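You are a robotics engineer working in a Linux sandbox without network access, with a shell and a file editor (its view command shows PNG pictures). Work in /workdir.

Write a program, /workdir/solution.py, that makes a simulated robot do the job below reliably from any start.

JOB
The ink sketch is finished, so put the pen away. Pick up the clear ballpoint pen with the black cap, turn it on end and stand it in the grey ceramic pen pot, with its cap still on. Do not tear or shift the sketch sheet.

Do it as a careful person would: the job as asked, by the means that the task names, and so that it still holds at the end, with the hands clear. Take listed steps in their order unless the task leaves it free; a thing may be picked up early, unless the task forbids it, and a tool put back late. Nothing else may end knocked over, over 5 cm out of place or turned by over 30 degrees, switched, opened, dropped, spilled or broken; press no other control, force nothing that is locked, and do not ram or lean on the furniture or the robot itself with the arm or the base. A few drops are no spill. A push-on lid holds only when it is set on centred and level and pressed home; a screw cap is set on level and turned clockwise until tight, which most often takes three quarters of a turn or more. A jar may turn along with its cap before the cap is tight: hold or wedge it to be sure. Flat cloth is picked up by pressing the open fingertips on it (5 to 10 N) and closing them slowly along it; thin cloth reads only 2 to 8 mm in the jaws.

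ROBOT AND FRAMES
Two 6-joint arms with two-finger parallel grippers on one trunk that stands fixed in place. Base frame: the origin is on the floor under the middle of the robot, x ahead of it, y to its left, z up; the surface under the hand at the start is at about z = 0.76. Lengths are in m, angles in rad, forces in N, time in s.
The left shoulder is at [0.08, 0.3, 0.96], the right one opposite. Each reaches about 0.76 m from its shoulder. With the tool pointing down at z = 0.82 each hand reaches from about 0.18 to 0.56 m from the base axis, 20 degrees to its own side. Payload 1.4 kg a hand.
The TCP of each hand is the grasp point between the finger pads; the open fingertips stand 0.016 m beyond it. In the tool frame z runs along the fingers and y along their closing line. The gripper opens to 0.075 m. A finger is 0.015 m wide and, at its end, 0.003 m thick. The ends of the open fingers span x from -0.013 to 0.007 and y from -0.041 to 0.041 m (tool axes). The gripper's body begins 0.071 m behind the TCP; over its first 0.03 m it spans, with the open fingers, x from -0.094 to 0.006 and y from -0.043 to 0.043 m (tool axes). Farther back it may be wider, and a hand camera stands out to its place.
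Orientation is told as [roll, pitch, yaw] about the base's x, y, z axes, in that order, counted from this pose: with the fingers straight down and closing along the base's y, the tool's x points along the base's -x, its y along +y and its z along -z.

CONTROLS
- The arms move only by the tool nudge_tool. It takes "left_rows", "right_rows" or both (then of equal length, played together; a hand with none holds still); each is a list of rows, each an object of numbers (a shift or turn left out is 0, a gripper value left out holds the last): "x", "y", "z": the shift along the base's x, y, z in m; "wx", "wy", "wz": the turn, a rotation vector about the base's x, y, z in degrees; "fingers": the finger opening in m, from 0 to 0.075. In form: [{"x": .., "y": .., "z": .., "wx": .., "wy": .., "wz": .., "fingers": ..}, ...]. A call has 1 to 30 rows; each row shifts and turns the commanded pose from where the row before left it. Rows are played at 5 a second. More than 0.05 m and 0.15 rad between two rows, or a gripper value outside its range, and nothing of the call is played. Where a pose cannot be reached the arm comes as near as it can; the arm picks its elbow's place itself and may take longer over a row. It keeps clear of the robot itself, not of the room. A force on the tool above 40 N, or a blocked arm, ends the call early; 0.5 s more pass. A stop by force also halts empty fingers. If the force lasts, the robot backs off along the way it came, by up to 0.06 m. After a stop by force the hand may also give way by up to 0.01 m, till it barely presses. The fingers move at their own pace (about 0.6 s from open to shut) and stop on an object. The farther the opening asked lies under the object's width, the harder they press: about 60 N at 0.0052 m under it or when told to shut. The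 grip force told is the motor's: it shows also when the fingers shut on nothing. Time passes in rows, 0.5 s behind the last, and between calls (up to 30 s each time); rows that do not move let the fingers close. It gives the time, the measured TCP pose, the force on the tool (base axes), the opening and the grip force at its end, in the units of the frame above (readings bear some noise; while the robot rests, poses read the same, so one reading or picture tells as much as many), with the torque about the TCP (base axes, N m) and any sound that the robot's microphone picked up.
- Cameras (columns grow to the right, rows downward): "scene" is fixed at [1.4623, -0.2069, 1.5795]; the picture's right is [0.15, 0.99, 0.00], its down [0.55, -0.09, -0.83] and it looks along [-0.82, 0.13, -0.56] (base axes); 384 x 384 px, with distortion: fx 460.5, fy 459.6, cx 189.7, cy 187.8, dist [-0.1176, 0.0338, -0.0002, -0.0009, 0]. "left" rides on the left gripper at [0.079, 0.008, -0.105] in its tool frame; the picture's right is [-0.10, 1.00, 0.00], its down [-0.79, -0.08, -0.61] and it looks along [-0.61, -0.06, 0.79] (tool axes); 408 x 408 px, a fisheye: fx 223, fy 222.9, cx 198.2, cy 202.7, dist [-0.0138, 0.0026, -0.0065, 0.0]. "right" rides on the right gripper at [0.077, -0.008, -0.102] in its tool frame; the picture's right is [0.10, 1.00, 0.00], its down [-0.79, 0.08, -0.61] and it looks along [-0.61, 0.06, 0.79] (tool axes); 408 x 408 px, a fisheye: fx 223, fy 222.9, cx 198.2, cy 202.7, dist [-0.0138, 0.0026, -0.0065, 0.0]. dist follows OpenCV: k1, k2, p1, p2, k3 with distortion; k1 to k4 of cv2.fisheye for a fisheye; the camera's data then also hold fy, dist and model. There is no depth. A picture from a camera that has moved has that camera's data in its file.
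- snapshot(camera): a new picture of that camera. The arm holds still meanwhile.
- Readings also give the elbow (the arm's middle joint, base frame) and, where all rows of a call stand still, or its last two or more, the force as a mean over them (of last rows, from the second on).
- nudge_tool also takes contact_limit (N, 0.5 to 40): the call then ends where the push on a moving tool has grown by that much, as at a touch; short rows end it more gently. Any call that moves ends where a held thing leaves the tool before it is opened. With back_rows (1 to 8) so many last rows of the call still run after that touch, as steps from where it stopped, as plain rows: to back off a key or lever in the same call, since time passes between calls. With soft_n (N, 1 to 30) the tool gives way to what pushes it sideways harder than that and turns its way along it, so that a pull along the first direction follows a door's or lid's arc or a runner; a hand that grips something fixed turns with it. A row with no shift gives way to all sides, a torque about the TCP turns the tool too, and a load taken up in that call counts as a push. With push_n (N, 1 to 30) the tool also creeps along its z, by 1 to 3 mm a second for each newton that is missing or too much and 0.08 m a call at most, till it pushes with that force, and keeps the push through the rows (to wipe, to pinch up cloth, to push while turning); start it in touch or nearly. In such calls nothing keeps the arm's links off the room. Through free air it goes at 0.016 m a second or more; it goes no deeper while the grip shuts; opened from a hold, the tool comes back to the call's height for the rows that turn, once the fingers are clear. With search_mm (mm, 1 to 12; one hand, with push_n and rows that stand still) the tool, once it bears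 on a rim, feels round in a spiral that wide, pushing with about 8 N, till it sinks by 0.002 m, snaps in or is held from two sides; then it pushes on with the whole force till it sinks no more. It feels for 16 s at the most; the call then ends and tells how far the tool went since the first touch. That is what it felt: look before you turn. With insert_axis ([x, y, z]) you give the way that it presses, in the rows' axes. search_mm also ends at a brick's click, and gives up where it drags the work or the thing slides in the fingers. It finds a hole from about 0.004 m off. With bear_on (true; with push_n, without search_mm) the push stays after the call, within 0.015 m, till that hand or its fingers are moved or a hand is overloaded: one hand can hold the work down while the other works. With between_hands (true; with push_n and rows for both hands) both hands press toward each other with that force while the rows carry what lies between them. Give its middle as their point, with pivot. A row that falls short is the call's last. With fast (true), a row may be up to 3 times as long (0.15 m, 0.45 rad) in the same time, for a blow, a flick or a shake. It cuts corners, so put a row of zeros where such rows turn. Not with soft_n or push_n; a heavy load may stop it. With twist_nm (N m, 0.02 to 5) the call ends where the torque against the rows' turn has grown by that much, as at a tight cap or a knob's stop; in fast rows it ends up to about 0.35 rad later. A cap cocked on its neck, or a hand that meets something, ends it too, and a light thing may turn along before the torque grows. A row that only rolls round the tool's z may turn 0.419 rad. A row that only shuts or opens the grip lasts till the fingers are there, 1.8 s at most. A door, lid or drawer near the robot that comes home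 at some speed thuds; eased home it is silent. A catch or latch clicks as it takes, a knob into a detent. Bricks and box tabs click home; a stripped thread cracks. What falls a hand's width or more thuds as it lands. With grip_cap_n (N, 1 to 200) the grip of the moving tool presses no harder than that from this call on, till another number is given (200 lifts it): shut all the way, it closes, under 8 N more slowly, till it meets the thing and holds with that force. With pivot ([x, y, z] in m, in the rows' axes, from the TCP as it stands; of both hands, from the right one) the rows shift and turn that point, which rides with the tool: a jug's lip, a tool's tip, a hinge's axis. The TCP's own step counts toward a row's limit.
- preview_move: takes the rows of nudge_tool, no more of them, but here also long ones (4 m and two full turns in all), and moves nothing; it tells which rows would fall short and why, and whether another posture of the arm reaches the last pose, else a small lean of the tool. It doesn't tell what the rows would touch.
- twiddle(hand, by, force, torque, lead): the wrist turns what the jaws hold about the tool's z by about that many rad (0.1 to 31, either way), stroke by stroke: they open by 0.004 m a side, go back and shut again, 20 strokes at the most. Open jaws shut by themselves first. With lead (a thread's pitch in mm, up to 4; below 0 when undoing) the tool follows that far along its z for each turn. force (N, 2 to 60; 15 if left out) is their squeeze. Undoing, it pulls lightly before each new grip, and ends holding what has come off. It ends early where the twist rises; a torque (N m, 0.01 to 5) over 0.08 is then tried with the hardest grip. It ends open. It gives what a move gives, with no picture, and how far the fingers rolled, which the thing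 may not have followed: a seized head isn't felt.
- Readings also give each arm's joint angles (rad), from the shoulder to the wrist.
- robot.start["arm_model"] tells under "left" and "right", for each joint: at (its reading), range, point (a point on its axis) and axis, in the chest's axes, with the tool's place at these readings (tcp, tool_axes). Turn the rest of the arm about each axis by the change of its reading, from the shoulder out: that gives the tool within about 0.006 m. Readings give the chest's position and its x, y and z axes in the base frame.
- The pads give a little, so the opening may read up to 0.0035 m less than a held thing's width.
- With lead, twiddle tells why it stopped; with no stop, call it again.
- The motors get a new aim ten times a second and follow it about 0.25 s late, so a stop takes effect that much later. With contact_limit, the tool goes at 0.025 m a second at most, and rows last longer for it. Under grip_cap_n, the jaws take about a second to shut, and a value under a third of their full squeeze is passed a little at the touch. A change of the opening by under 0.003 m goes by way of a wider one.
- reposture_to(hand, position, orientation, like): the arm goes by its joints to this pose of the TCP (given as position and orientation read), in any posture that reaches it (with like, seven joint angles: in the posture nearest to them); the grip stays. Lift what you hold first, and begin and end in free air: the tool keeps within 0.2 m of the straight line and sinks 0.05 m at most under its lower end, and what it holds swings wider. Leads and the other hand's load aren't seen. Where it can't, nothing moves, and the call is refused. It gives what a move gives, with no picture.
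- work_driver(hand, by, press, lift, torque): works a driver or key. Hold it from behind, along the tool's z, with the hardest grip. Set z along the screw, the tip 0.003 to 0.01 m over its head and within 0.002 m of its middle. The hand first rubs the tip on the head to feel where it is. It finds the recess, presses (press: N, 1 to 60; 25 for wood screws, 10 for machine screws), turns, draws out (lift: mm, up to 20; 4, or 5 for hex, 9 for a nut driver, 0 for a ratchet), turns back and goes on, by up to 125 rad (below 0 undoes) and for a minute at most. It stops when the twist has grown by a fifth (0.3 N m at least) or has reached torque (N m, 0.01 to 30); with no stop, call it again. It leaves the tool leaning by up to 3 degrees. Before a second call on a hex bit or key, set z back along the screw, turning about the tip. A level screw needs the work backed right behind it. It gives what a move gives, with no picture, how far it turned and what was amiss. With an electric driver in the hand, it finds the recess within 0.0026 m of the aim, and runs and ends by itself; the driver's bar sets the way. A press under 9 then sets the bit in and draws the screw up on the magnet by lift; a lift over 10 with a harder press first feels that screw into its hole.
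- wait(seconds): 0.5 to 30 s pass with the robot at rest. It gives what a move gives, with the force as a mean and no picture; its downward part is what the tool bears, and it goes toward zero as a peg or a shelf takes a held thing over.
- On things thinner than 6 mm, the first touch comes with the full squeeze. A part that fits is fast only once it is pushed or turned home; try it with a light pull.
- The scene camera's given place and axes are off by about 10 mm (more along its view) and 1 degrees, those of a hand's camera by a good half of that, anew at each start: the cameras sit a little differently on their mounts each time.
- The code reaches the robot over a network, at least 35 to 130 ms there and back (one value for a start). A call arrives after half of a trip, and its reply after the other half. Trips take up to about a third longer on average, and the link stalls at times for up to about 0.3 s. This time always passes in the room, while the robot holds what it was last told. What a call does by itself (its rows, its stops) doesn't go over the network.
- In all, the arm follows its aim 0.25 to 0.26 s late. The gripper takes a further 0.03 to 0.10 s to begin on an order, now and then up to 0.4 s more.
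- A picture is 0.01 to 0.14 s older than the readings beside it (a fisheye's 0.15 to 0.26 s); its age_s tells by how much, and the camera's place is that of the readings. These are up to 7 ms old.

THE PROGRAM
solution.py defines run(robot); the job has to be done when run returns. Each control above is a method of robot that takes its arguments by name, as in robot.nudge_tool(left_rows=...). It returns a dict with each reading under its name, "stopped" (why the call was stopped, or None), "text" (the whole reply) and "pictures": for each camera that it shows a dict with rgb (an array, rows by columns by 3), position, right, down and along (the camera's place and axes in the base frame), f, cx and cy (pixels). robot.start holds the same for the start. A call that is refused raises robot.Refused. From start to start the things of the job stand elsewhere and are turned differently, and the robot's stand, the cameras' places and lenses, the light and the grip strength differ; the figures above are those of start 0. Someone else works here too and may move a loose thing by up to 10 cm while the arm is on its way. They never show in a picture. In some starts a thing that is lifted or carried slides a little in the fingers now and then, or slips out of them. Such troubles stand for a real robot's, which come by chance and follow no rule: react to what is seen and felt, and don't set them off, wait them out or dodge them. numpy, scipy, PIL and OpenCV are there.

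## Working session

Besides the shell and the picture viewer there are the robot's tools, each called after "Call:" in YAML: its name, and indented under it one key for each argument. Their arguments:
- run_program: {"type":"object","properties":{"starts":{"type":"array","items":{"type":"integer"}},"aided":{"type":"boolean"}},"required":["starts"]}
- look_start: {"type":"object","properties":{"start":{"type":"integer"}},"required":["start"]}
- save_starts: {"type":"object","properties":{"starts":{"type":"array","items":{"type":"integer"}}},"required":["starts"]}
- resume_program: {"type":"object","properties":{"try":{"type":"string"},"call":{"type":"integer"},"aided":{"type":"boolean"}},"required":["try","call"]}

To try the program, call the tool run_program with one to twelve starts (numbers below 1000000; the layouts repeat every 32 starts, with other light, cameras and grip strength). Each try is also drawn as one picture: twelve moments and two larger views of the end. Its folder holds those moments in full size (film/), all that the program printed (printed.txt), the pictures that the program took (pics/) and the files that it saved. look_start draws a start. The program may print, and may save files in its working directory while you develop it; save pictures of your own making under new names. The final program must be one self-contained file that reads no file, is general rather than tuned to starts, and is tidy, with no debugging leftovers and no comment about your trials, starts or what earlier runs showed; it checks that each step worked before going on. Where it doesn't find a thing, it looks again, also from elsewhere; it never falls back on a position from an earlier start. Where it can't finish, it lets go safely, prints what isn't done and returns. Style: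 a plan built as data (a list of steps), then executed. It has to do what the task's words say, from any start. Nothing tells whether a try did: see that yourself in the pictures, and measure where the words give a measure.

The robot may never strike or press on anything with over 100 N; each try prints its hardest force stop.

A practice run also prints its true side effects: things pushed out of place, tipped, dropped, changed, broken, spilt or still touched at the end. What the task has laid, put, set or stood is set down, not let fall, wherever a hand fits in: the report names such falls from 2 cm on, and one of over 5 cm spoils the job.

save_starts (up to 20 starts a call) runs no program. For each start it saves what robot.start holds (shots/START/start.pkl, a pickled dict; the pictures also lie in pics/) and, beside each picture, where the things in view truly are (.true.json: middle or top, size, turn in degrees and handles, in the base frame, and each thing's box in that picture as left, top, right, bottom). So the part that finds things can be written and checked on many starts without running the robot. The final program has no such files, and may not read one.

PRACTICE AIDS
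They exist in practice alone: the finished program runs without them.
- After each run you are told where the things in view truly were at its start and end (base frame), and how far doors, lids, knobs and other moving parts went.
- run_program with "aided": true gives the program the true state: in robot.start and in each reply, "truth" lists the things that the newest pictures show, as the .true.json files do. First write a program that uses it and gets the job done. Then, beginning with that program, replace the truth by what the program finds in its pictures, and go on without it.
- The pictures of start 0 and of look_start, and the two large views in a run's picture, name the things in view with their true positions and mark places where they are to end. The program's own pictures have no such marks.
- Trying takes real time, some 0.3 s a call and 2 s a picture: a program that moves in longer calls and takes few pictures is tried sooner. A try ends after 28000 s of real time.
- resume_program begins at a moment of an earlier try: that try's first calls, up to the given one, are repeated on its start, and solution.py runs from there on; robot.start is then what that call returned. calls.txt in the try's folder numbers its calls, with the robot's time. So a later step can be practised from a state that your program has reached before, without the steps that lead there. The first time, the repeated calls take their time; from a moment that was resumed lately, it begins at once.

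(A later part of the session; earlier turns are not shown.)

View /workdir/dev/m0.png

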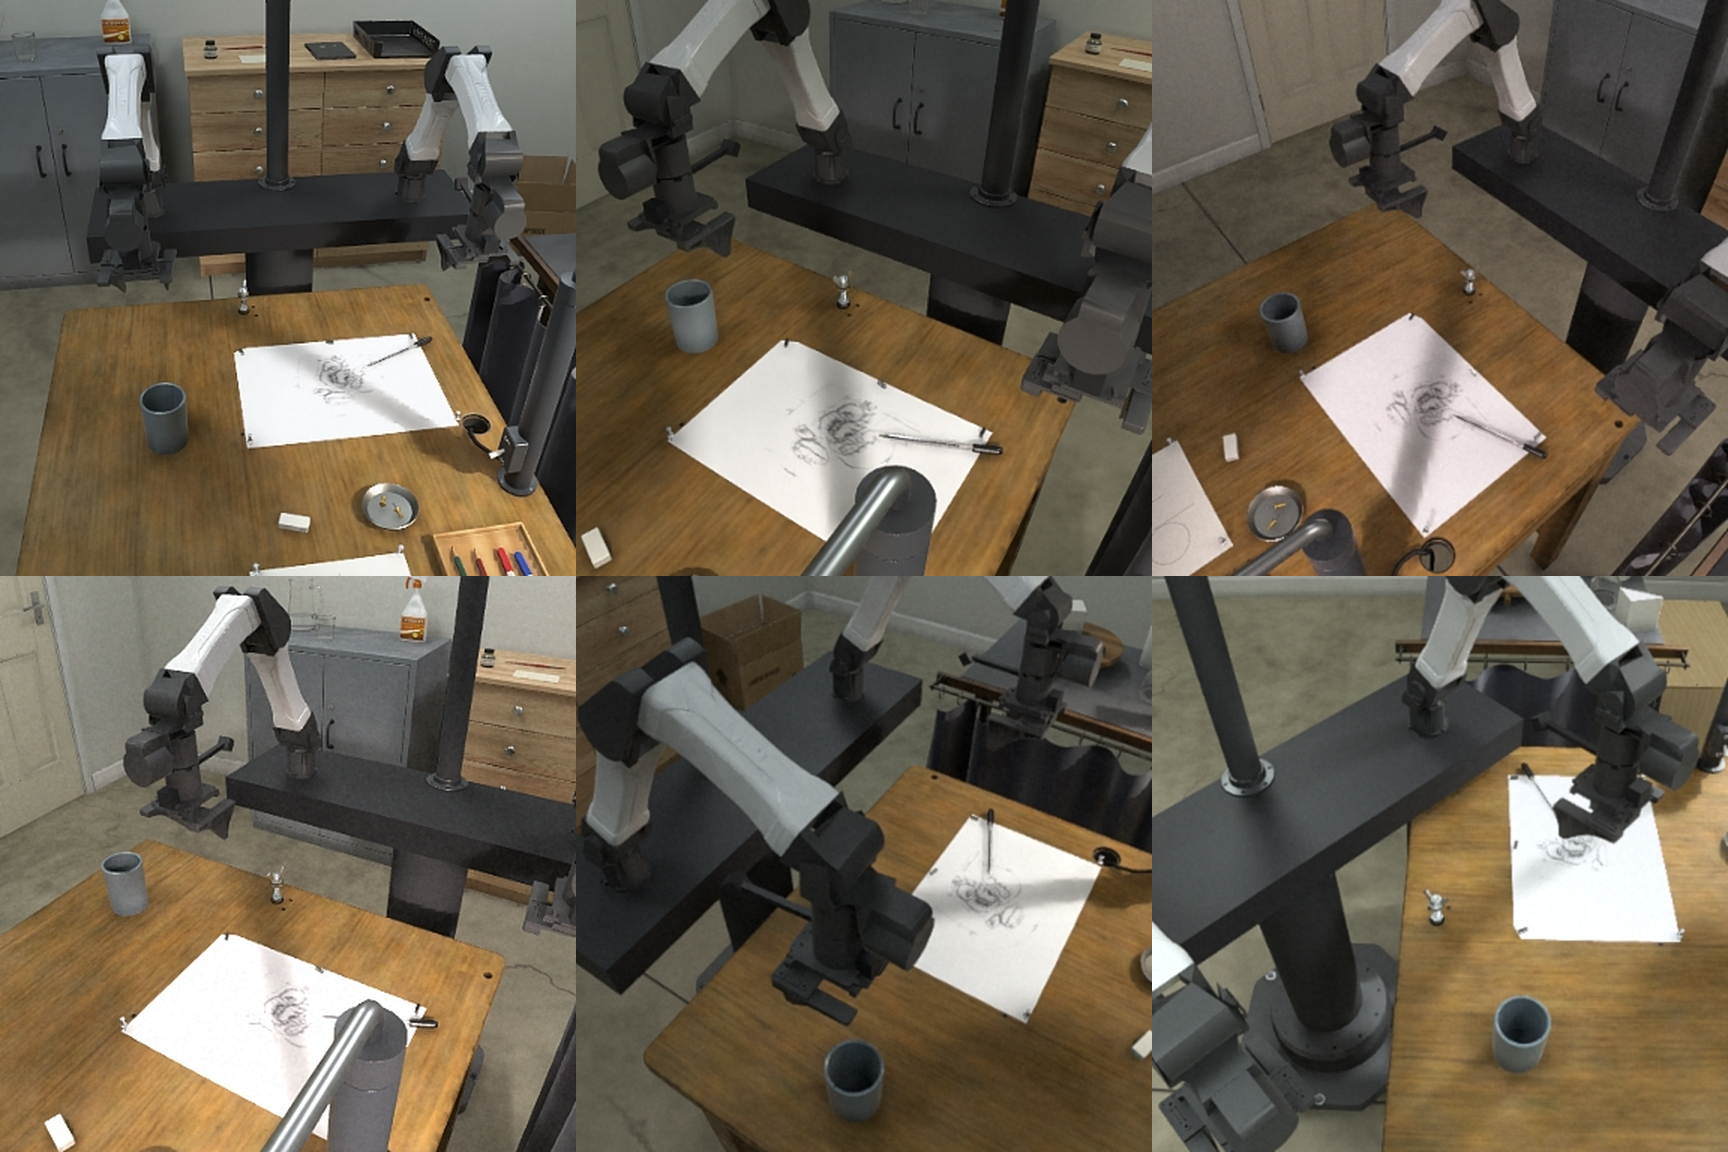

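View /workdir/dev/m1.png

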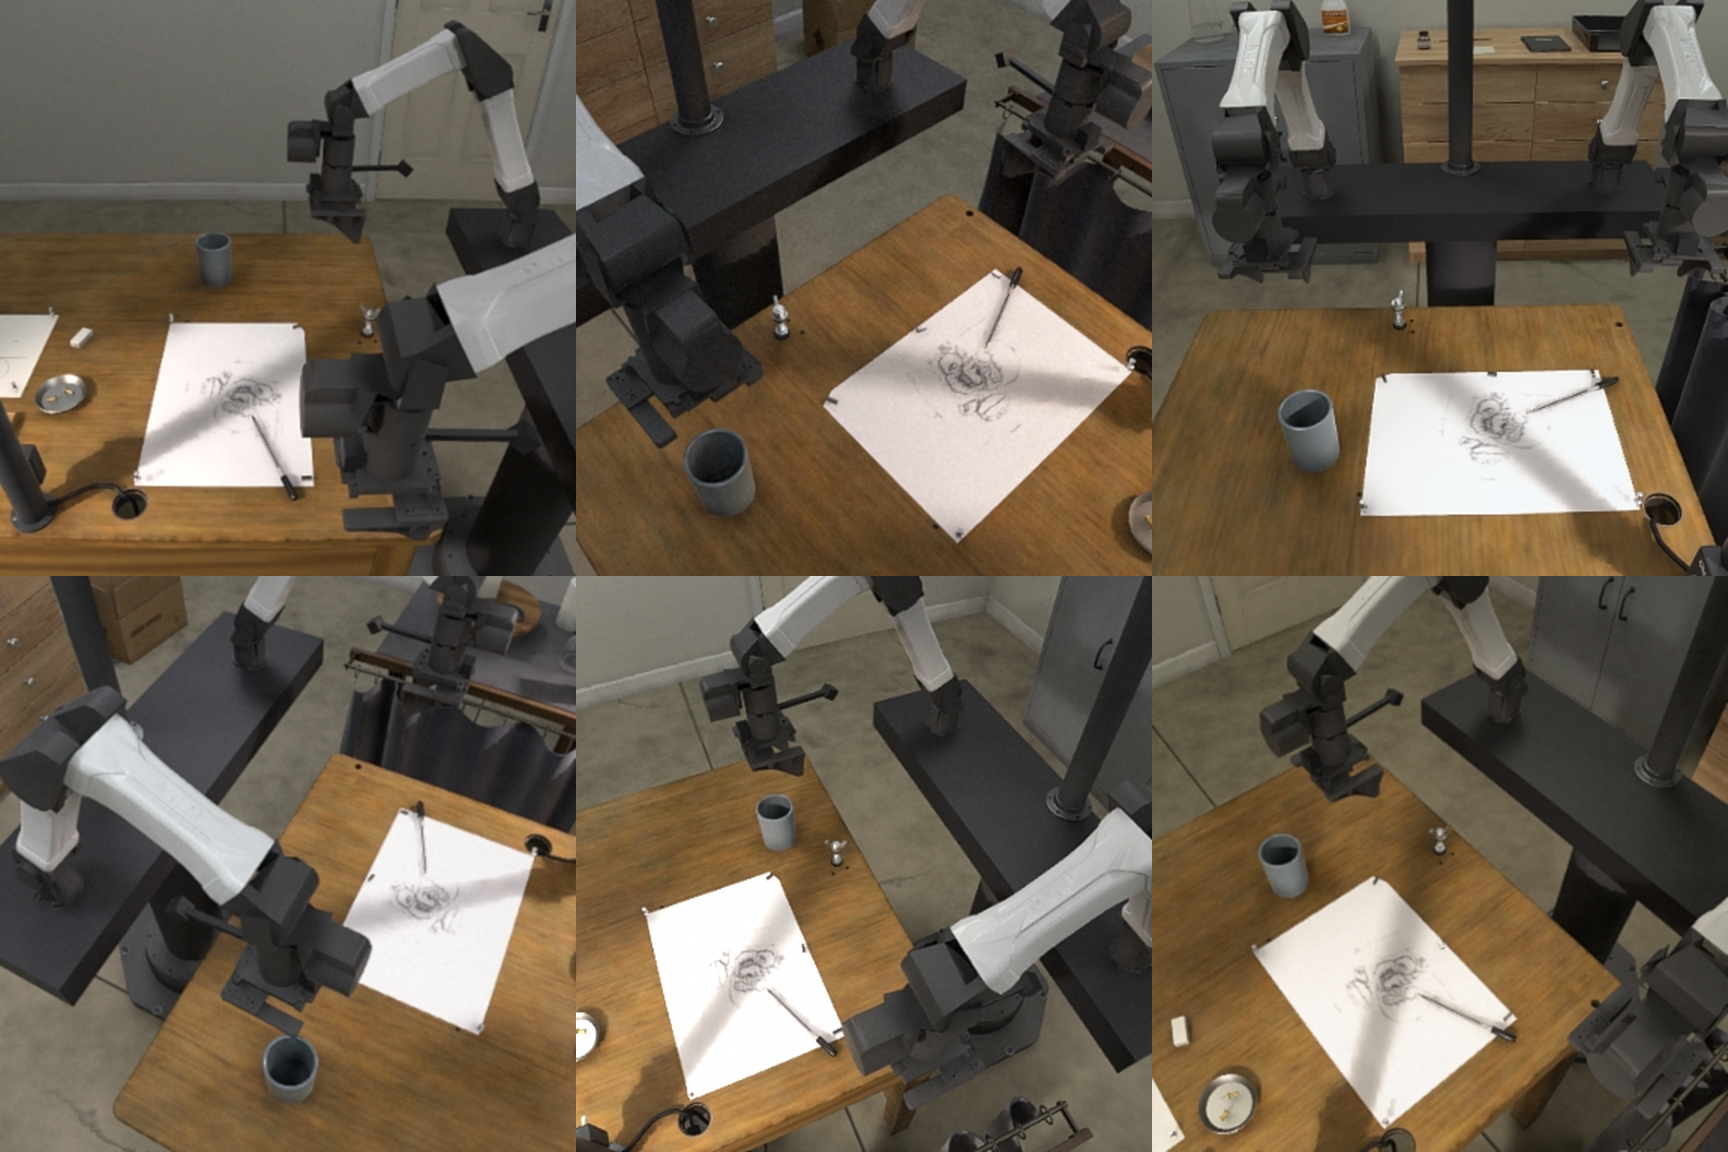

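View /workdir/dev/m2.png

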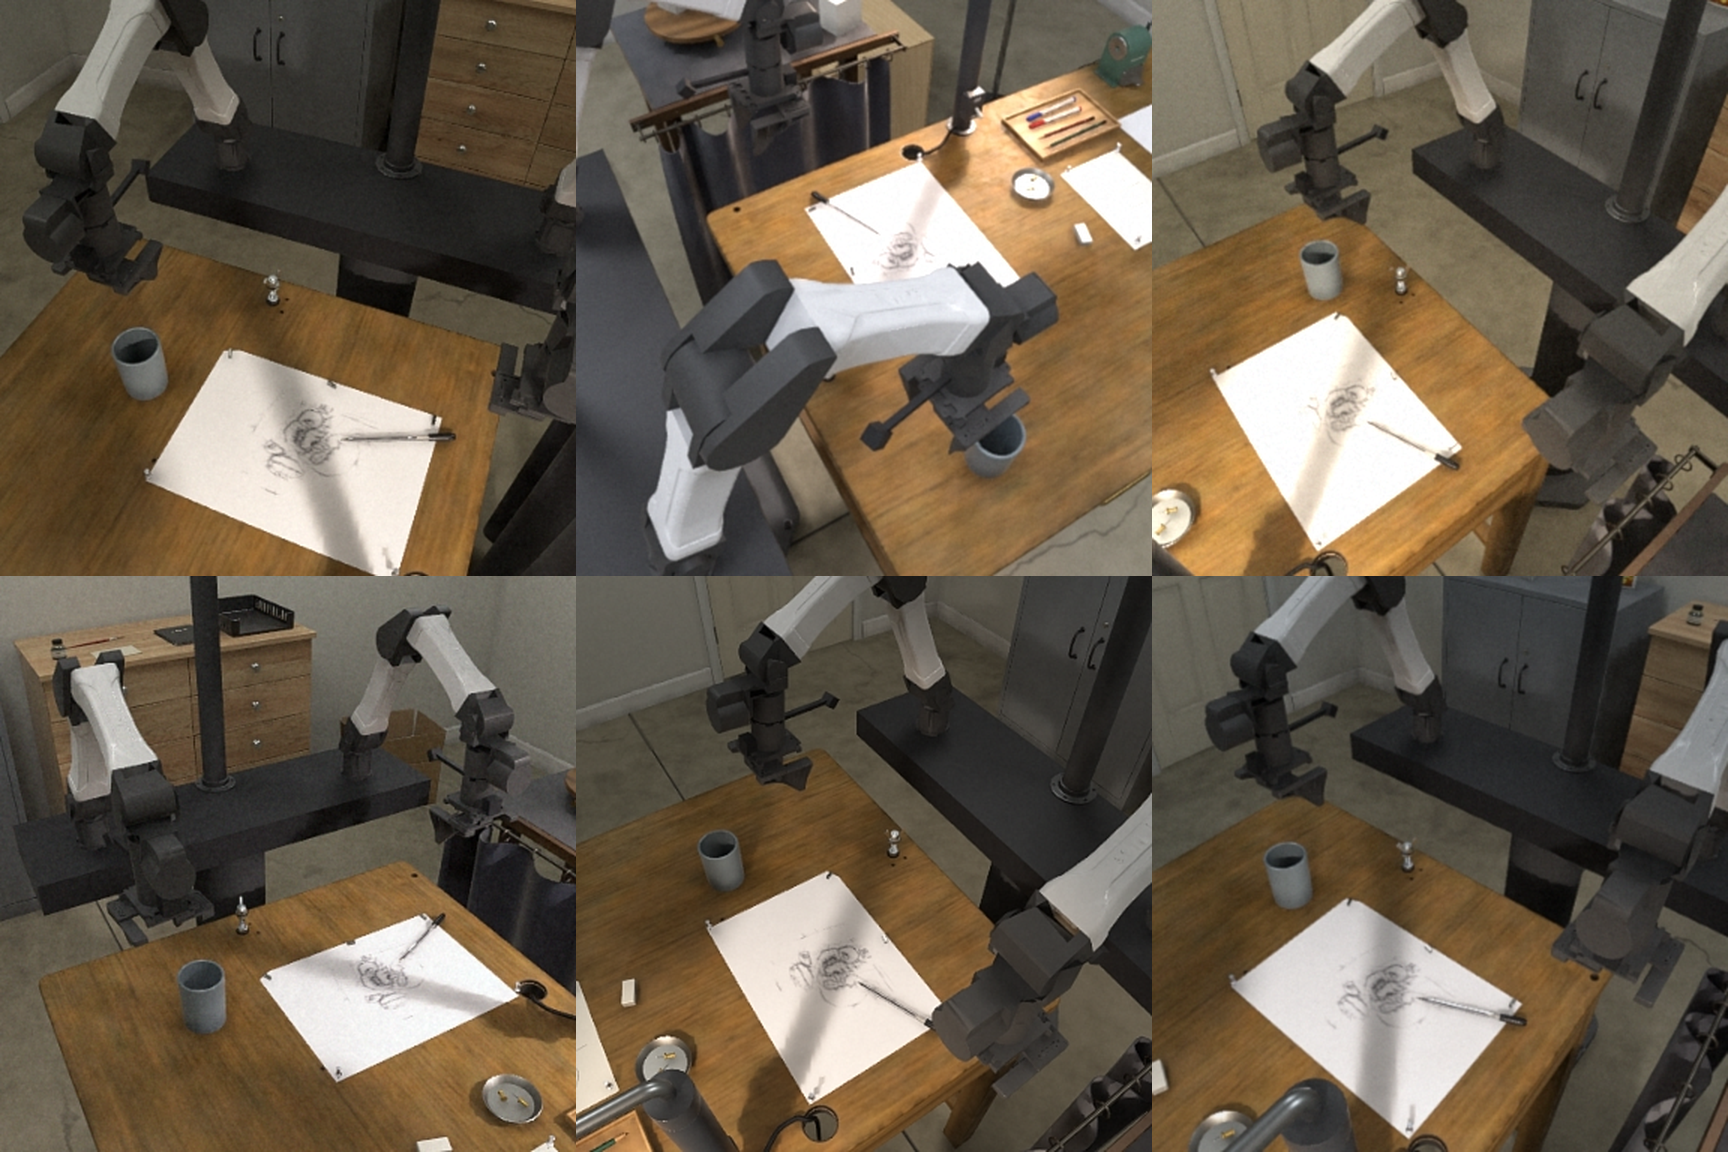

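View /workdir/dev/m3.png

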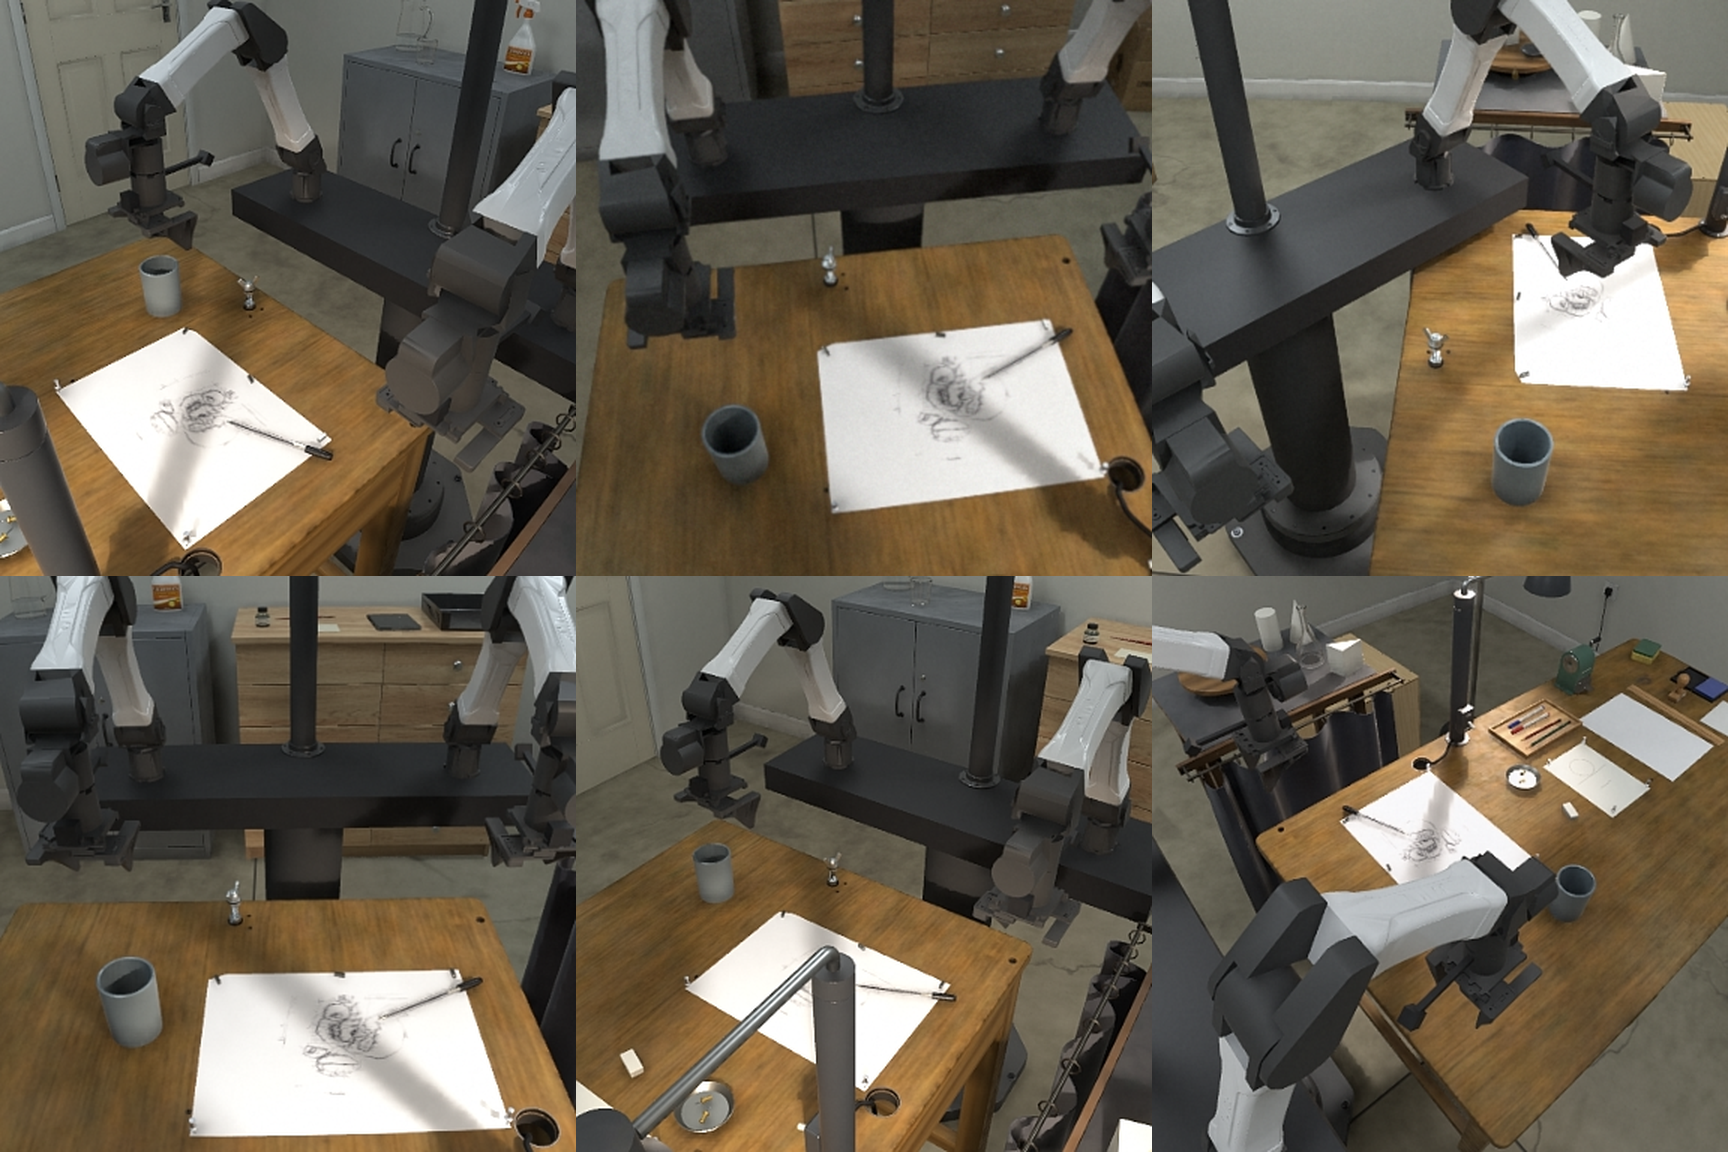

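```bash
cd /workdir; python3 - <<'E'
import pickle,json
from PIL import Image
ims=[]
for s,c in [(0,'left'),(5,'left'),(5,'right'),(1,'left'),(1,'right'),(9,'right')]:
    ims.append(Image.fromarray(pickle.load(open(f'shots/{s}/start.pkl','rb'))['pictures'][c]['rgb']).resize((612,612),Image.LANCZOS))
M=Image.new('RGB',(612*3,612*2))
for i,im in enumerate(ims): M.paste(im,(612*(i%3),612*(i//3)))
M.save('dev/h.png')
T={}
for c in ['scene','left','right']:
    for t in json.load(open(f'shots/5/pics/000_{c}.true.json'))['things']:
        T[(t['name'],tuple(t['centre']))]=t
for t in T.values(): print(t)
E
```

```text
{'name': 'ballpoint pen', 'centre': [0.263, 0.391, 0.765], 'size': [0.008, 0.008, 0.146], 'yaw': -6.0, 'tilt': 89, 'foot_top_z': [0.76, 0.769]}
{'name': 'pen pot', 'centre': [0.548, 0.016, 0.805], 'size': [0.07, 0.068, 0.09], 'yaw': 26.0, 'tilt': 0, 'foot_top_z': [0.76, 0.85], 'box': [334, 228, 397, 302]}
{'name': 'model stand', 'centre': [-0.085, 0.748, 0.43], 'size': [0.586, 0.422, 0.86], 'yaw': 45.0, 'tilt': 0, 'foot_top_z': [0.0, 0.86]}
{'name': 'sketch sheet', 'centre': [0.389, 0.354, 0.76], 'corners': [[0.354, 0.566, 0.76], [0.177, 0.389, 0.76], [0.432, 0.149, 0.76], [0.601, 0.318, 0.76]], 'top_z': 0.76, 'own_corners': [[0.432, 0.149, 0.76], [0.601, 0.318, 0.76], [0.354, 0.566, 0.76], [0.177, 0.389, 0.76]], 'lies_open': 1.0, 'box': [412, 177, 444, 260]}
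{'name': 'block magnet', 'centre': [0.301, 0.275, 0.763], 'size': [0.015, 0.005, 0.006], 'yaw': 121.0, 'tilt': 0, 'foot_top_z': [0.76, 0.766]}
{'name': 'block magnet', 'centre': [0.425, 0.16, 0.763], 'size': [0.015, 0.005, 0.006], 'yaw': 69.0, 'tilt': 0, 'foot_top_z': [0.76, 0.766], 'box': [424, 200, 428, 206]}
{'name': 'push pin', 'centre': [0.595, 0.319, 0.773], 'size': [0.01, 0.01, 0.024], 'yaw': 45.0, 'tilt': 1, 'foot_top_z': [0.76, 0.785], 'box': [412, 256, 419, 267]}
{'name': 'wing nut', 'centre': [0.32, 0.08, 0.816], 'size': [0.039, 0.019, 0.021], 'yaw': 45.0, 'tilt': 0, 'foot_top_z': [0.805, 0.826]}
{'name': 'washer', 'centre': [0.32, 0.08, 0.804], 'size': [0.021, 0.021, 0.002], 'yaw': 45.0, 'tilt': 0, 'foot_top_z': [0.803, 0.805]}
{'name': 'washer', 'centre': [0.32, 0.08, 0.802], 'size': [0.022, 0.022, 0.002], 'yaw': 45.0, 'tilt': 0, 'foot_top_z': [0.801, 0.803]}
{'name': 'hex lock nut', 'centre': [0.32, 0.08, 0.797], 'size': [0.018, 0.02, 0.008], 'yaw': 45.0, 'tilt': 0, 'foot_top_z': [0.793, 0.801]}
{'name': 'pen cap', 'centre': [0.196, 0.418, 0.766], 'size': [0.011, 0.012, 0.038], 'yaw': -5.0, 'tilt': 89, 'foot_top_z': [0.76, 0.771]}
{'name': 'push pin', 'centre': [0.352, 0.56, 0.773], 'size': [0.01, 0.01, 0.024], 'yaw': 45.0, 'tilt': 5, 'foot_top_z': [0.76, 0.785]}
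{'name': 'push pin', 'centre': [0.574, 0.547, 0.769], 'size': [0.01, 0.01, 0.024], 'yaw': -65.0, 'tilt': 97, 'foot_top_z': [0.762, 0.775]}
{'name': 'pin dish', 'centre': [0.573, 0.559, 0.767], 'size': [0.082, 0.08, 0.014], 'yaw': 45.0, 'tilt': 0, 'foot_top_z': [0.76, 0.774], 'box': [436, 250, 441, 263]}
{'name': 'eraser', 'centre': [0.675, 0.463, 0.766], 'size': [0.042, 0.02, 0.012], 'yaw': 115.0, 'tilt': 0, 'foot_top_z': [0.76, 0.772], 'box': [412, 268, 423, 280]}
```

View /workdir/dev/h.png

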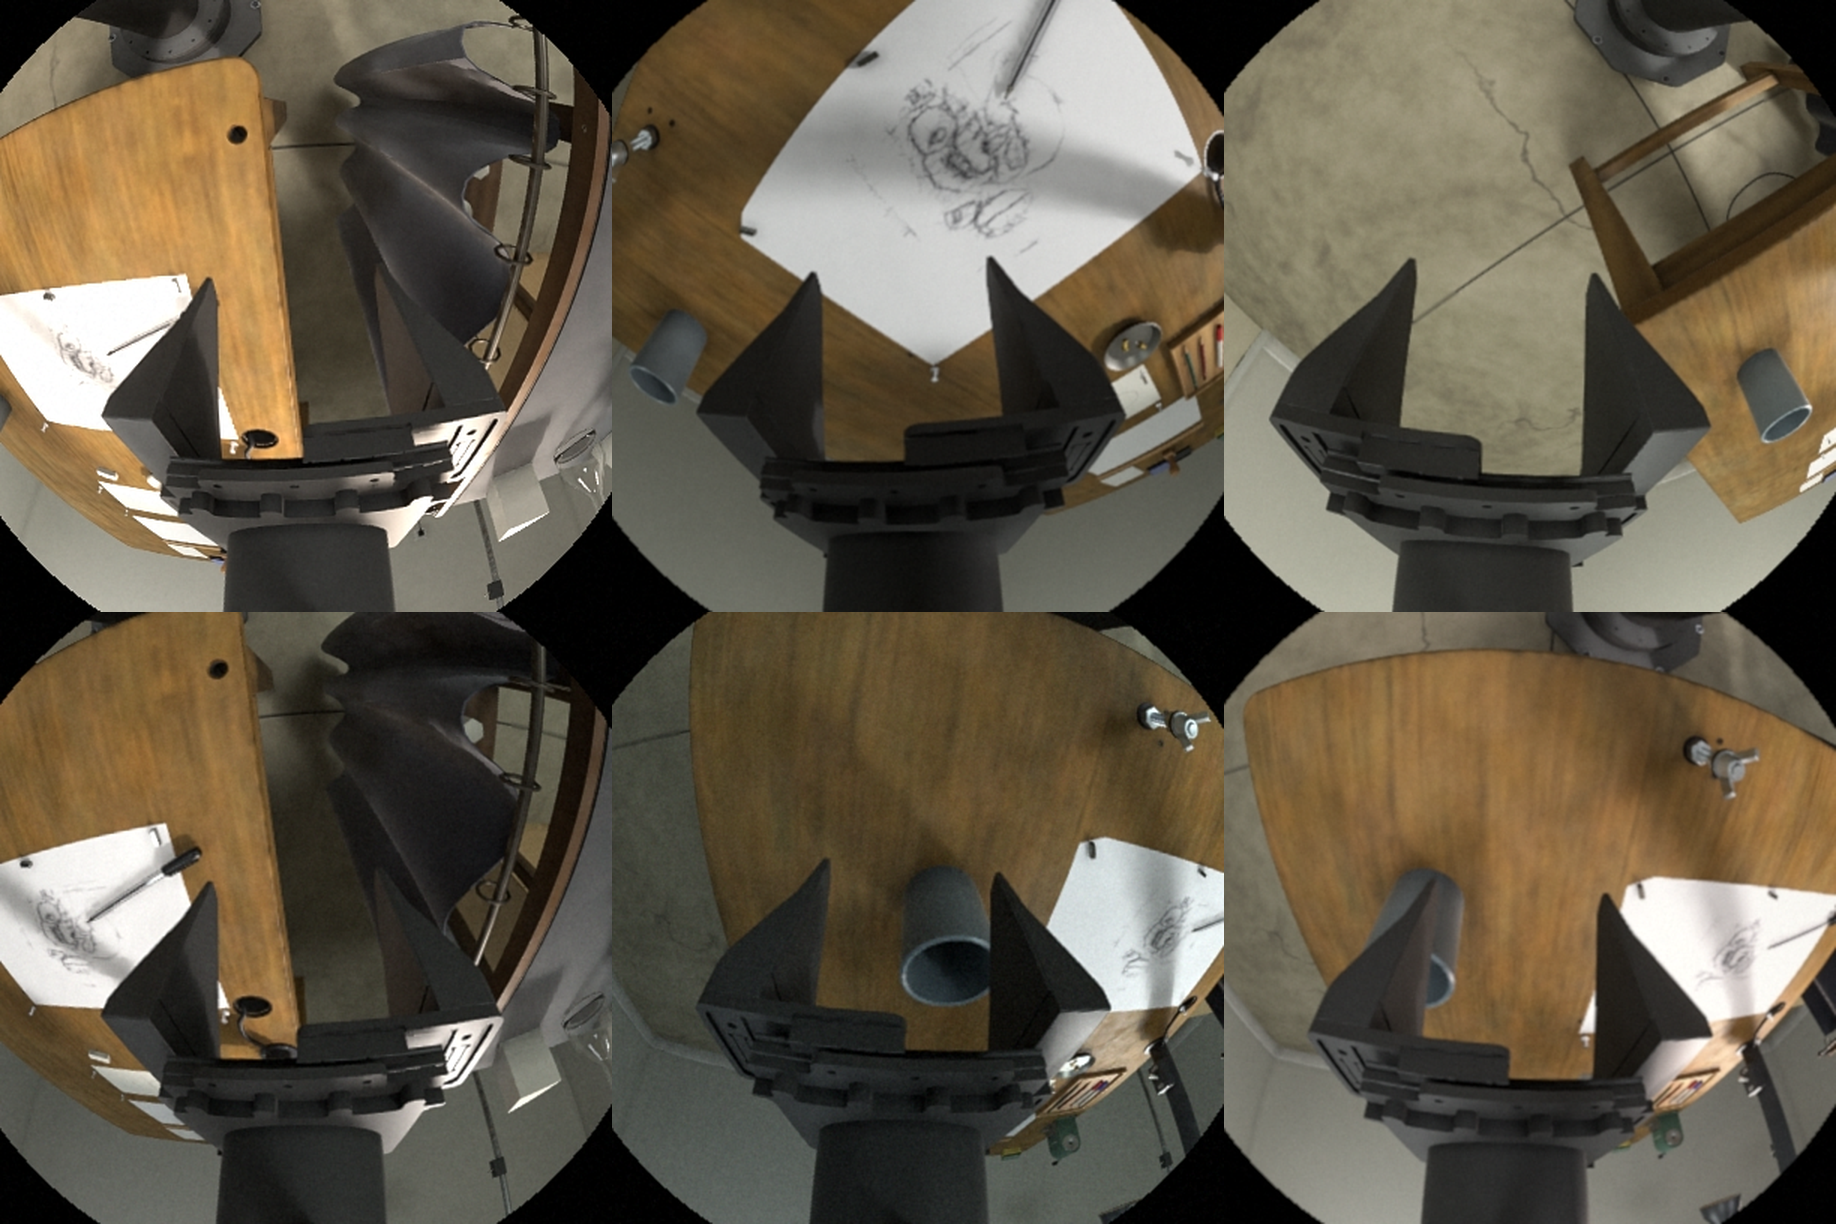

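```bash
cd /workdir; cat > dev/kin.py <<'E'
import numpy as np, pickle
from scipy.spatial.transform import Rotation as Rot
DOWN=np.diag([-1.,1,-1])
def fk(m,q,chest=np.array([0,0,.96])):
    p=np.array(m['tcp']);R=np.array(m['tool_axes']).T
    for i in reversed(range(7)):
        a=np.array(m['axis'][i])
        if not a.any(): continue
        T=Rot.from_rotvec(a/np.linalg.norm(a)*(q[i]-m['at'][i])).as_matrix()
        o=np.array(m['point'][i]); p=o+T@(p-o); R=T@R
    return p+chest,R
E
python3 - <<'E'
import sys; sys.path.insert(0,'dev')
from kin import *
np.set_printoptions(precision=4,suppress=True)
for s in (0,5,7):
  d=pickle.load(open(f'shots/{s}/start.pkl','rb'))
  for h in ('left','right'):
    m=d['arm_model'][h]
    q0=np.array([0,0,0,np.pi/2,0,np.pi/2,0])
    P=[np.array(x) for x in m['point']]; A=[np.array(x) for x in m['axis']]
    # joint points at q0
    out=[]
    for j in range(7):
        p=P[j].copy()
        for i in reversed(range(j)):
            if not A[i].any(): continue
            T=Rot.from_rotvec(A[i]/np.linalg.norm(A[i])*(q0[i]-m['at'][i])).as_matrix(); p=P[i]+T@(p-P[i])
        out.append(p)
    print(s,h,np.array(out).tolist() if 0 else np.array(out).round(4).tolist(),fk(m,q0)[0],fk(m,q0)[1].round(3).tolist())
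    R=Rot.from_euler('xyz',d[h+'_orientation']).as_matrix()@DOWN
    c=d['pictures'][h]
    print('   cam',R.T@(c['position']-d[h+'_position']),R.T@c['right'],R.T@c['along'],c['f'],c['cx'],c['cy'],c['dist'])
E
```

```text
0 left [[0.06, 0.3, -0.0409], [0.08, 0.3, 0.0], [0.08, 0.3, 0.0], [0.08, 0.2999, 0.264], [0.325, 0.3, 0.324], [0.399, 0.3, 0.3634], [0.4343, 0.3, 0.324]] [0.5653 0.3001 1.24  ] [[0.0, -0.0, 1.0], [0.0, 1.0, 0.0], [-1.0, 0.0, 0.0]]
   cam [ 0.0801  0.008  -0.1048] [-0.0985  0.9951 -0.0003] [-0.6067 -0.0597  0.7926] 223.0 198.2 202.7 [-0.0138  0.0026 -0.0065  0.    ]
0 right [[0.06, -0.3, -0.0409], [0.08, -0.2999, 0.0], [0.08, -0.2999, 0.0], [0.0799, -0.3, 0.264], [0.325, -0.3, 0.324], [0.399, -0.3, 0.3635], [0.4343, -0.3, 0.324]] [ 0.5653 -0.3     1.24  ] [[0.0, -0.0, 1.0], [-0.0, 1.0, 0.0], [-1.0, -0.0, 0.0]]
   cam [ 0.077  -0.0072 -0.1018] [ 0.0973  0.9952 -0.0011] [-0.6076  0.0604  0.792 ] 223.0 198.2 202.7 [-0.0138  0.0026 -0.0065  0.    ]
5 left [[0.06, 0.3, -0.0409], [0.08, 0.3, 0.0], [0.08, 0.3, 0.0], [0.08, 0.3, 0.264], [0.325, 0.2999, 0.324], [0.399, 0.3, 0.3634], [0.4343, 0.3, 0.3239]] [0.5654 0.3    1.2399] [[-0.0, 0.0, 1.0], [0.0, 1.0, -0.0], [-1.0, 0.0, -0.0]]
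   cam [ 0.0784  0.0079 -0.1048] [-0.0983  0.9951  0.0018] [-0.6097 -0.0616  0.7903] 223.0 198.2 202.7 [-0.0138  0.0026 -0.0065  0.    ]
5 right [[0.06, -0.3, -0.0409], [0.08, -0.2999, 0.0], [0.08, -0.2999, 0.0], [0.08, -0.3, 0.264], [0.325, -0.3, 0.324], [0.3991, -0.3, 0.3634], [0.4343, -0.3, 0.324]] [ 0.5653 -0.2999  1.2399] [[-0.0, -0.0, 1.0], [-0.0, 1.0, 0.0], [-1.0, -0.0, 0.0]]
   cam [ 0.0791 -0.0083 -0.1046] [0.096  0.9954 0.0002] [-0.6088  0.0585  0.7911] 223.0 198.2 202.7 [-0.0138  0.0026 -0.0065  0.    ]
7 left [[0.06, 0.3, -0.0409], [0.08, 0.3, 0.0], [0.08, 0.3, 0.0], [0.08, 0.2999, 0.264], [0.325, 0.3, 0.3241], [0.399, 0.3, 0.3636], [0.4343, 0.3, 0.3241]] [0.5653 0.3    1.2401] [[0.0, -0.0, 1.0], [0.0, 1.0, 0.0], [-1.0, 0.0, 0.0]]
   cam [ 0.0786  0.007  -0.1049] [-0.096   0.9953 -0.0011] [-0.6089 -0.0579  0.7911] 223.0 198.2 202.7 [-0.0138  0.0026 -0.0065  0.    ]
7 right [[0.06, -0.3, -0.0409], [0.08, -0.3, 0.0], [0.08, -0.3, 0.0], [0.08, -0.3, 0.264], [0.325, -0.2999, 0.324], [0.3991, -0.3, 0.3634], [0.4343, -0.3, 0.3239]] [ 0.5653 -0.3     1.2399] [[-0.0, 0.0, 1.0], [0.0, 1.0, -0.0], [-1.0, 0.0, -0.0]]
   cam [ 0.0794 -0.008  -0.1042] [ 0.097   0.9952 -0.0004] [-0.6097  0.0597  0.7904] 223.0 198.2 202.7 [-0.0138  0.0026 -0.0065  0.    ]
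```

```bash
cd /workdir; cat > dev/base.py <<'E'
import numpy as np, pickle, cv2
from scipy.spatial.transform import Rotation as Rot
np.set_printoptions(precision=4,suppress=True,linewidth=200)
DOWN=np.diag([-1.,1,-1]); UP=np.array([0,0,1.])
def unit(v):
    v=np.asarray(v,float); return v/np.linalg.norm(v)
def rot(v): return Rot.from_rotvec(v).as_matrix()
def rotvec(R): return Rot.from_matrix(R).as_rotvec()
def ik(hand,p,R):
    """joint angles (j1,j2,j4,j5,yaw,roll) and stretch"""
    sy=0.3 if hand=='left' else -0.3
    W=p-0.1663*R[:,2]-0.044*R[:,0]-np.array([0.06,sy,0.96])
    az=np.arctan2(W[1],W[0]); Ra=rot(-az*UP)@R
    z=Ra[:,2]; e=np.arctan2(z[2],z[0]); yaw=np.arcsin(z[1])
    x0=np.array([np.sin(e),0,-np.cos(e)])
    roll=np.arctan2(np.cross(x0,Ra[:,0])@z,x0@Ra[:,0])
    a=np.hypot(W[0],W[1])-0.02-0.074*np.cos(e); b=W[2]-0.074*np.sin(e)
    D=np.hypot(a,b); L1,L2=0.264,np.hypot(.245,.06)
    c=np.clip((D*D-L1*L1-L2*L2)/(2*L1*L2),-1,1); bend=np.arccos(c)
    e1=np.arctan2(b,a)+np.arctan2(L2*np.sin(bend),L1+L2*np.cos(bend))
    e2=e1-bend-np.arctan2(.06,.245)
    return np.array([az,np.pi/2-e1,e1-e2,e2-e,yaw,roll]),D
class Rec:
    def __init__(s,r): s.r=r; s.log=[('start',{},r.start)]; s.start=r.start; s.Refused=r.Refused
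    def __getattr__(s,n):
        f=getattr(s.r,n)
        def g(**k):
            o=f(**k); s.log.append((n,k,o)); return o
        return g
    def save(s): pickle.dump(s.log,open('log.pkl','wb'))
def pose(o,h): return np.array(o[h+'_position']),Rot.from_euler('xyz',o[h+'_orientation']).as_matrix()@DOWN
def rows_to(p0,R0,p1,R1,step=0.04,turn=0.13,fingers=None):
    w=rotvec(R1@R0.T); d=p1-p0
    n=int(max(1,np.ceil(np.linalg.norm(d)/step),np.ceil(np.linalg.norm(w)/turn)))
    r=dict(zip(['x','y','z','wx','wy','wz'],map(float,np.r_[d/n,np.degrees(w)/n])))
    if fingers is not None: r['fingers']=fingers
    return [dict(r) for _ in range(n)]
def thing(o,n):
    for t in o.get('truth',[]) if isinstance(o.get('truth'),list) else o.get('truth',{}).get('things',[]):
        if t['name']==n: return t
def tool(xdir,tilt):
    """x along xdir (horizontal), z leaning by tilt toward xdir"""
    x=unit([xdir[0],xdir[1],0]); z=-UP; y=np.cross(z,x)
    return np.c_[x*np.cos(tilt)-z*np.sin(tilt),y,z*np.cos(tilt)+x*np.sin(tilt)]
E
cat > dev/e1.py <<'E'
def run(robot):
    r=Rec(robot)
    try: main(r)
    finally: r.save()
def main(r):
    o=r.start; h='left'
    print(type(o['truth']), str(o['truth'])[:300])
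    pen=np.array(thing(o,'ballpoint pen')['centre']); cap=np.array(thing(o,'pen cap')['centre'])
    u=unit(np.r_[(cap-pen)[:2],0]); g=pen+0.02*u
    R=tool(u,np.radians(-22))
    cp,cR=pose(o,h)
    def go(p,R,**k):
        nonlocal cp,cR
        kk={a:k.pop(a) for a in ('step','fingers') if a in k}
        o=r.nudge_tool(**{h+'_rows':rows_to(cp,cR,p,R,**kk)},**k); cp,cR=p,R
        mp,mR=pose(o,h)
        print('t',o['time'],'cmd',p,'err',(mp-p)*1000,np.degrees(rotvec(mR@R.T)),'F',o[h+'_force'],o['stopped'],o[h+'_gripper_width'],list(o.get('pictures',{})))
        return o
    for z in (0.16,0.10,0.06,0.03):
        o=go(np.r_[g[:2],0.776+z],R)
        print(ik(h,*pose(o,h)),o[h+'_joint angles'])
        r.snapshot(camera=h)
    print(o['text'])
    for i in range(3): o=go(cp,cR)
    o=go(cp,cR,fingers=0.035)
    for i in range(16):
        o=go(cp-0.003*UP,cR)
    r.snapshot(camera=h)
    for i in range(8):
        o=go(cp+0.003*UP,cR)
    o=go(cp+0.03*UP,cR)
    o=go(cp-0.05*UP,cR,step=0.004,contact_limit=4)
    print(o['text'])
    cp,cR=pose(o,h)
    o=go(cp,cR)
    o=go(cp+0.05*UP,cR)
E
cat dev/base.py dev/e1.py > solution.py
```

```text
(no output)
```

Call:
run_program:
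  starts: [0]
  aided: true

```text
start 0: the program ran to its end; ended at 33 s after 41 calls; force stops 0; side effects: none; picture: runs/003_start0/film.png
truly, at the start (base frame, m): ballpoint pen middle [0.512, 0.141, 0.765], turned -51.0 degrees; pen pot middle [0.665, -0.274, 0.805], turned 172.0 degrees; model stand middle [0.519, 0.639, 0.43], turned 0.0 degrees; curtain ring middle [0.405, 0.435, 0.839], slid to 0.0 (shut 0.0, open -0.15); curtain ring middle [0.345, 0.435, 0.839], slid to -0.0 (shut 0.0, open -0.094); curtain ring middle [0.485, 0.435, 0.839], slid to 0.0 (shut 0.0, open -0.226); pen cap middle [0.484, 0.207, 0.766], turned -50.0 degrees; curtain ring middle [0.303, 0.435, 0.839], slid to -0.0 (shut 0.0, open -0.056); block magnet middle [0.46, 0.19, 0.763], turned 3.0 degrees; curtain ring middle [0.26, 0.435, 0.839], slid to -0.0 (shut 0.0, open -0.017); wing nut middle [0.333, -0.12, 0.816], turned 0.0 degrees; washer middle [0.333, -0.12, 0.804], turned 0.0 degrees; washer middle [0.333, -0.12, 0.802], turned 0.0 degrees; hex lock nut middle [0.333, -0.12, 0.797], turned 0.0 degrees; block magnet middle [0.464, -0.137, 0.763], turned 24.0 degrees; curtain ring middle [0.646, 0.435, 0.839], slid to 0.0 (shut 0.0, open -0.379)
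truly, at the end (base frame, m): ballpoint pen middle [0.512, 0.141, 0.765], turned -51.0 degrees; pen pot middle [0.665, -0.274, 0.805], turned 172.0 degrees; model stand middle [0.519, 0.639, 0.43], turned 0.0 degrees; pen cap middle [0.485, 0.207, 0.766], turned -50.0 degrees; block magnet middle [0.46, 0.189, 0.763], turned 3.0 degrees; block magnet middle [0.458, 0.031, 0.763], turned 76.0 degrees; sketch sheet middle [0.575, 0.025, 0.76], its own corners [[0.461, -0.15, 0.76], [0.7, -0.15, 0.76], [0.7, 0.2, 0.76], [0.45, 0.2, 0.76]], 100% lying open; push pin middle [0.695, 0.197, 0.773], turned 0.0 degrees; wing nut middle [0.333, -0.12, 0.816], turned 0.0 degrees; washer middle [0.333, -0.12, 0.804], turned 0.0 degrees; washer middle [0.333, -0.12, 0.802], turned 0.0 degrees; hex lock nut middle [0.333, -0.12, 0.797], turned 0.0 degrees; block magnet middle [0.464, -0.137, 0.763], turned 24.0 degrees; curtain ring middle [0.485, 0.435, 0.839], slid to 0.0 (shut 0.0, open -0.226); desk lamp switch middle [0.828, 0.2, 0.831], turned to -22.0 degrees (shut -22.0, open 22.0); push pin middle [0.843, 0.031, 0.769], turned -110.0 degrees
truly, parts that move: curtain ring slides from 0 (shut) to -150 (open) mm: 0 at the start, 0 to 0 on the way, 0 at the end; curtain ring slides from 0 (shut) to -94 (open) mm: -0 at the start, -0 to -0 on the way, -0 at the end; curtain ring slides from 0 (shut) to -226 (open) mm: 0 at the start, 0 to 0 on the way, 0 at the end; curtain ring slides from 0 (shut) to -56 (open) mm: -0 at the start, -0 to -0 on the way, -0 at the end; curtain ring slides from 0 (shut) to -17 (open) mm: -0 at the start, -0 to -0 on the way, -0 at the end; curtain ring slides from 0 (shut) to -379 (open) mm: 0 at the start, 0 to 0 on the way, 0 at the end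; desk lamp switch turns from -22 (shut) to 22 (open) degrees: -22 at the start, -22 to -22 on the way, -22 at the end
 err [ 3.111   0.1884 21.3   ] [-0.0804 -0.841   0.3356] F [-4.0, 0.8, 7.2] None 0.0348 []
t 22.8 cmd [0.5042 0.1594 0.764 ] err [ 3.111   0.2884 18.5   ] [ 0.0252 -0.7965  0.3349] F [-2.1, 0.6, 7.1] None 0.0348 []
t 23.5 cmd [0.5042 0.1594 0.767 ] err [ 3.111   0.3884 16.    ] [ 0.0252 -0.7965  0.3349] F [-3.5, 1.5, 5.7] None 0.0348 []
t 24.3 cmd [0.5042 0.1594 0.77  ] err [ 3.211   0.8884 13.2   ] [ 0.026  -0.7964  0.4495] F [-1.4, 0.6, 4.4] None 0.0349 []
t 25.1 cmd [0.5042 0.1594 0.773 ] err [ 3.211   1.1884 10.2   ] [ 0.026  -0.7964  0.4495] F [-2.0, 1.3, 4.4] None 0.0349 []
t 25.8 cmd [0.5042 0.1594 0.776 ] err [3.111  1.0884 7.5   ] [ 0.0052 -0.7476  0.4279] F [-1.3, -0.1, 3.1] None 0.0349 []
t 26.6 cmd [0.5042 0.1594 0.779 ] err [3.011  0.8884 5.2   ] [ 0.0052 -0.7476  0.4279] F [-3.8, 0.0, 1.1] None 0.0349 []
t 27.4 cmd [0.5042 0.1594 0.782 ] err [3.011  1.0884 2.5   ] [ 0.0045 -0.7476  0.3133] F [-2.0, 0.2, 0.2] None 0.0349 []
t 28.1 cmd [0.5042 0.1594 0.812 ] err [ -4.889    2.4884 -12.2   ] [0.4927 1.3148 0.2062] F [2.2, -1.1, -3.3] None 0.0349 []
t 31.0 cmd [0.5042 0.1594 0.762 ] err [ 3.811   0.4884 22.4   ] [ 0.0248 -0.7965  0.2776] F [-0.5, -0.2, 1.3] stopped in row 11 (left hand): the force on the tool changed by as much as was asked; the commanded pose now lies on the row's line, as far along as the tool got 0.0349 []
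time: 31.0
left_position: [0.508, 0.1599, 0.7844]
left_orientation: [0.014, -0.389, -1.17]
left_force: [-0.5, -0.2, 1.3]
left_moment: [0.03, 0.04, 0.0]
left_gripper_width: 0.0349
left_grip_force: 0.1
left_joint angles: [0.269, 0.806, 0.0, 1.485, 0.59, 1.278, -0.859]
left_elbow: [0.263, 0.244, 1.143]
right_position: [0.3942, -0.302, 0.8845]
right_orientation: [-0.004, 0.011, 0.002]
right_force: [1.3, 0.2, -0.7]
right_moment: [-0.01, 0.03, -0.01]
right_gripper_width: 0.075
right_grip_force: 0.1
right_joint angles: [-0.003, 0.468, 0.0, 1.63, 1.056, 1.574, -0.005]
right_elbow: [0.1991, -0.301, 1.196]
left joints allow a turn about the tool's z of: [1.047, -2.967]
chest position: [0.0001, 0.0, 0.96]
chest axes: [[1.0, 0.0, 0.0], [0.0, 1.0, 0.0], [0.0, 0.0, 1.0]]
stopped in row 11 (left hand): the force on the tool changed by as much as was asked; the commanded pose now lies on the row's line, as far along as the tool got
t 31.7 cmd [0.508  0.1599 0.7844] err [0.1 0.  0. ] [0. 0. 0.] F [0.3, -0.9, 0.9] None 0.0349 []
t 32.7 cmd [0.508  0.1599 0.8344] err [-3.3  0.2 -9.6] [ 0.1719  0.7659 -0.029 ] F [0.4, 0.2, -1.8] None 0.0349 []
```

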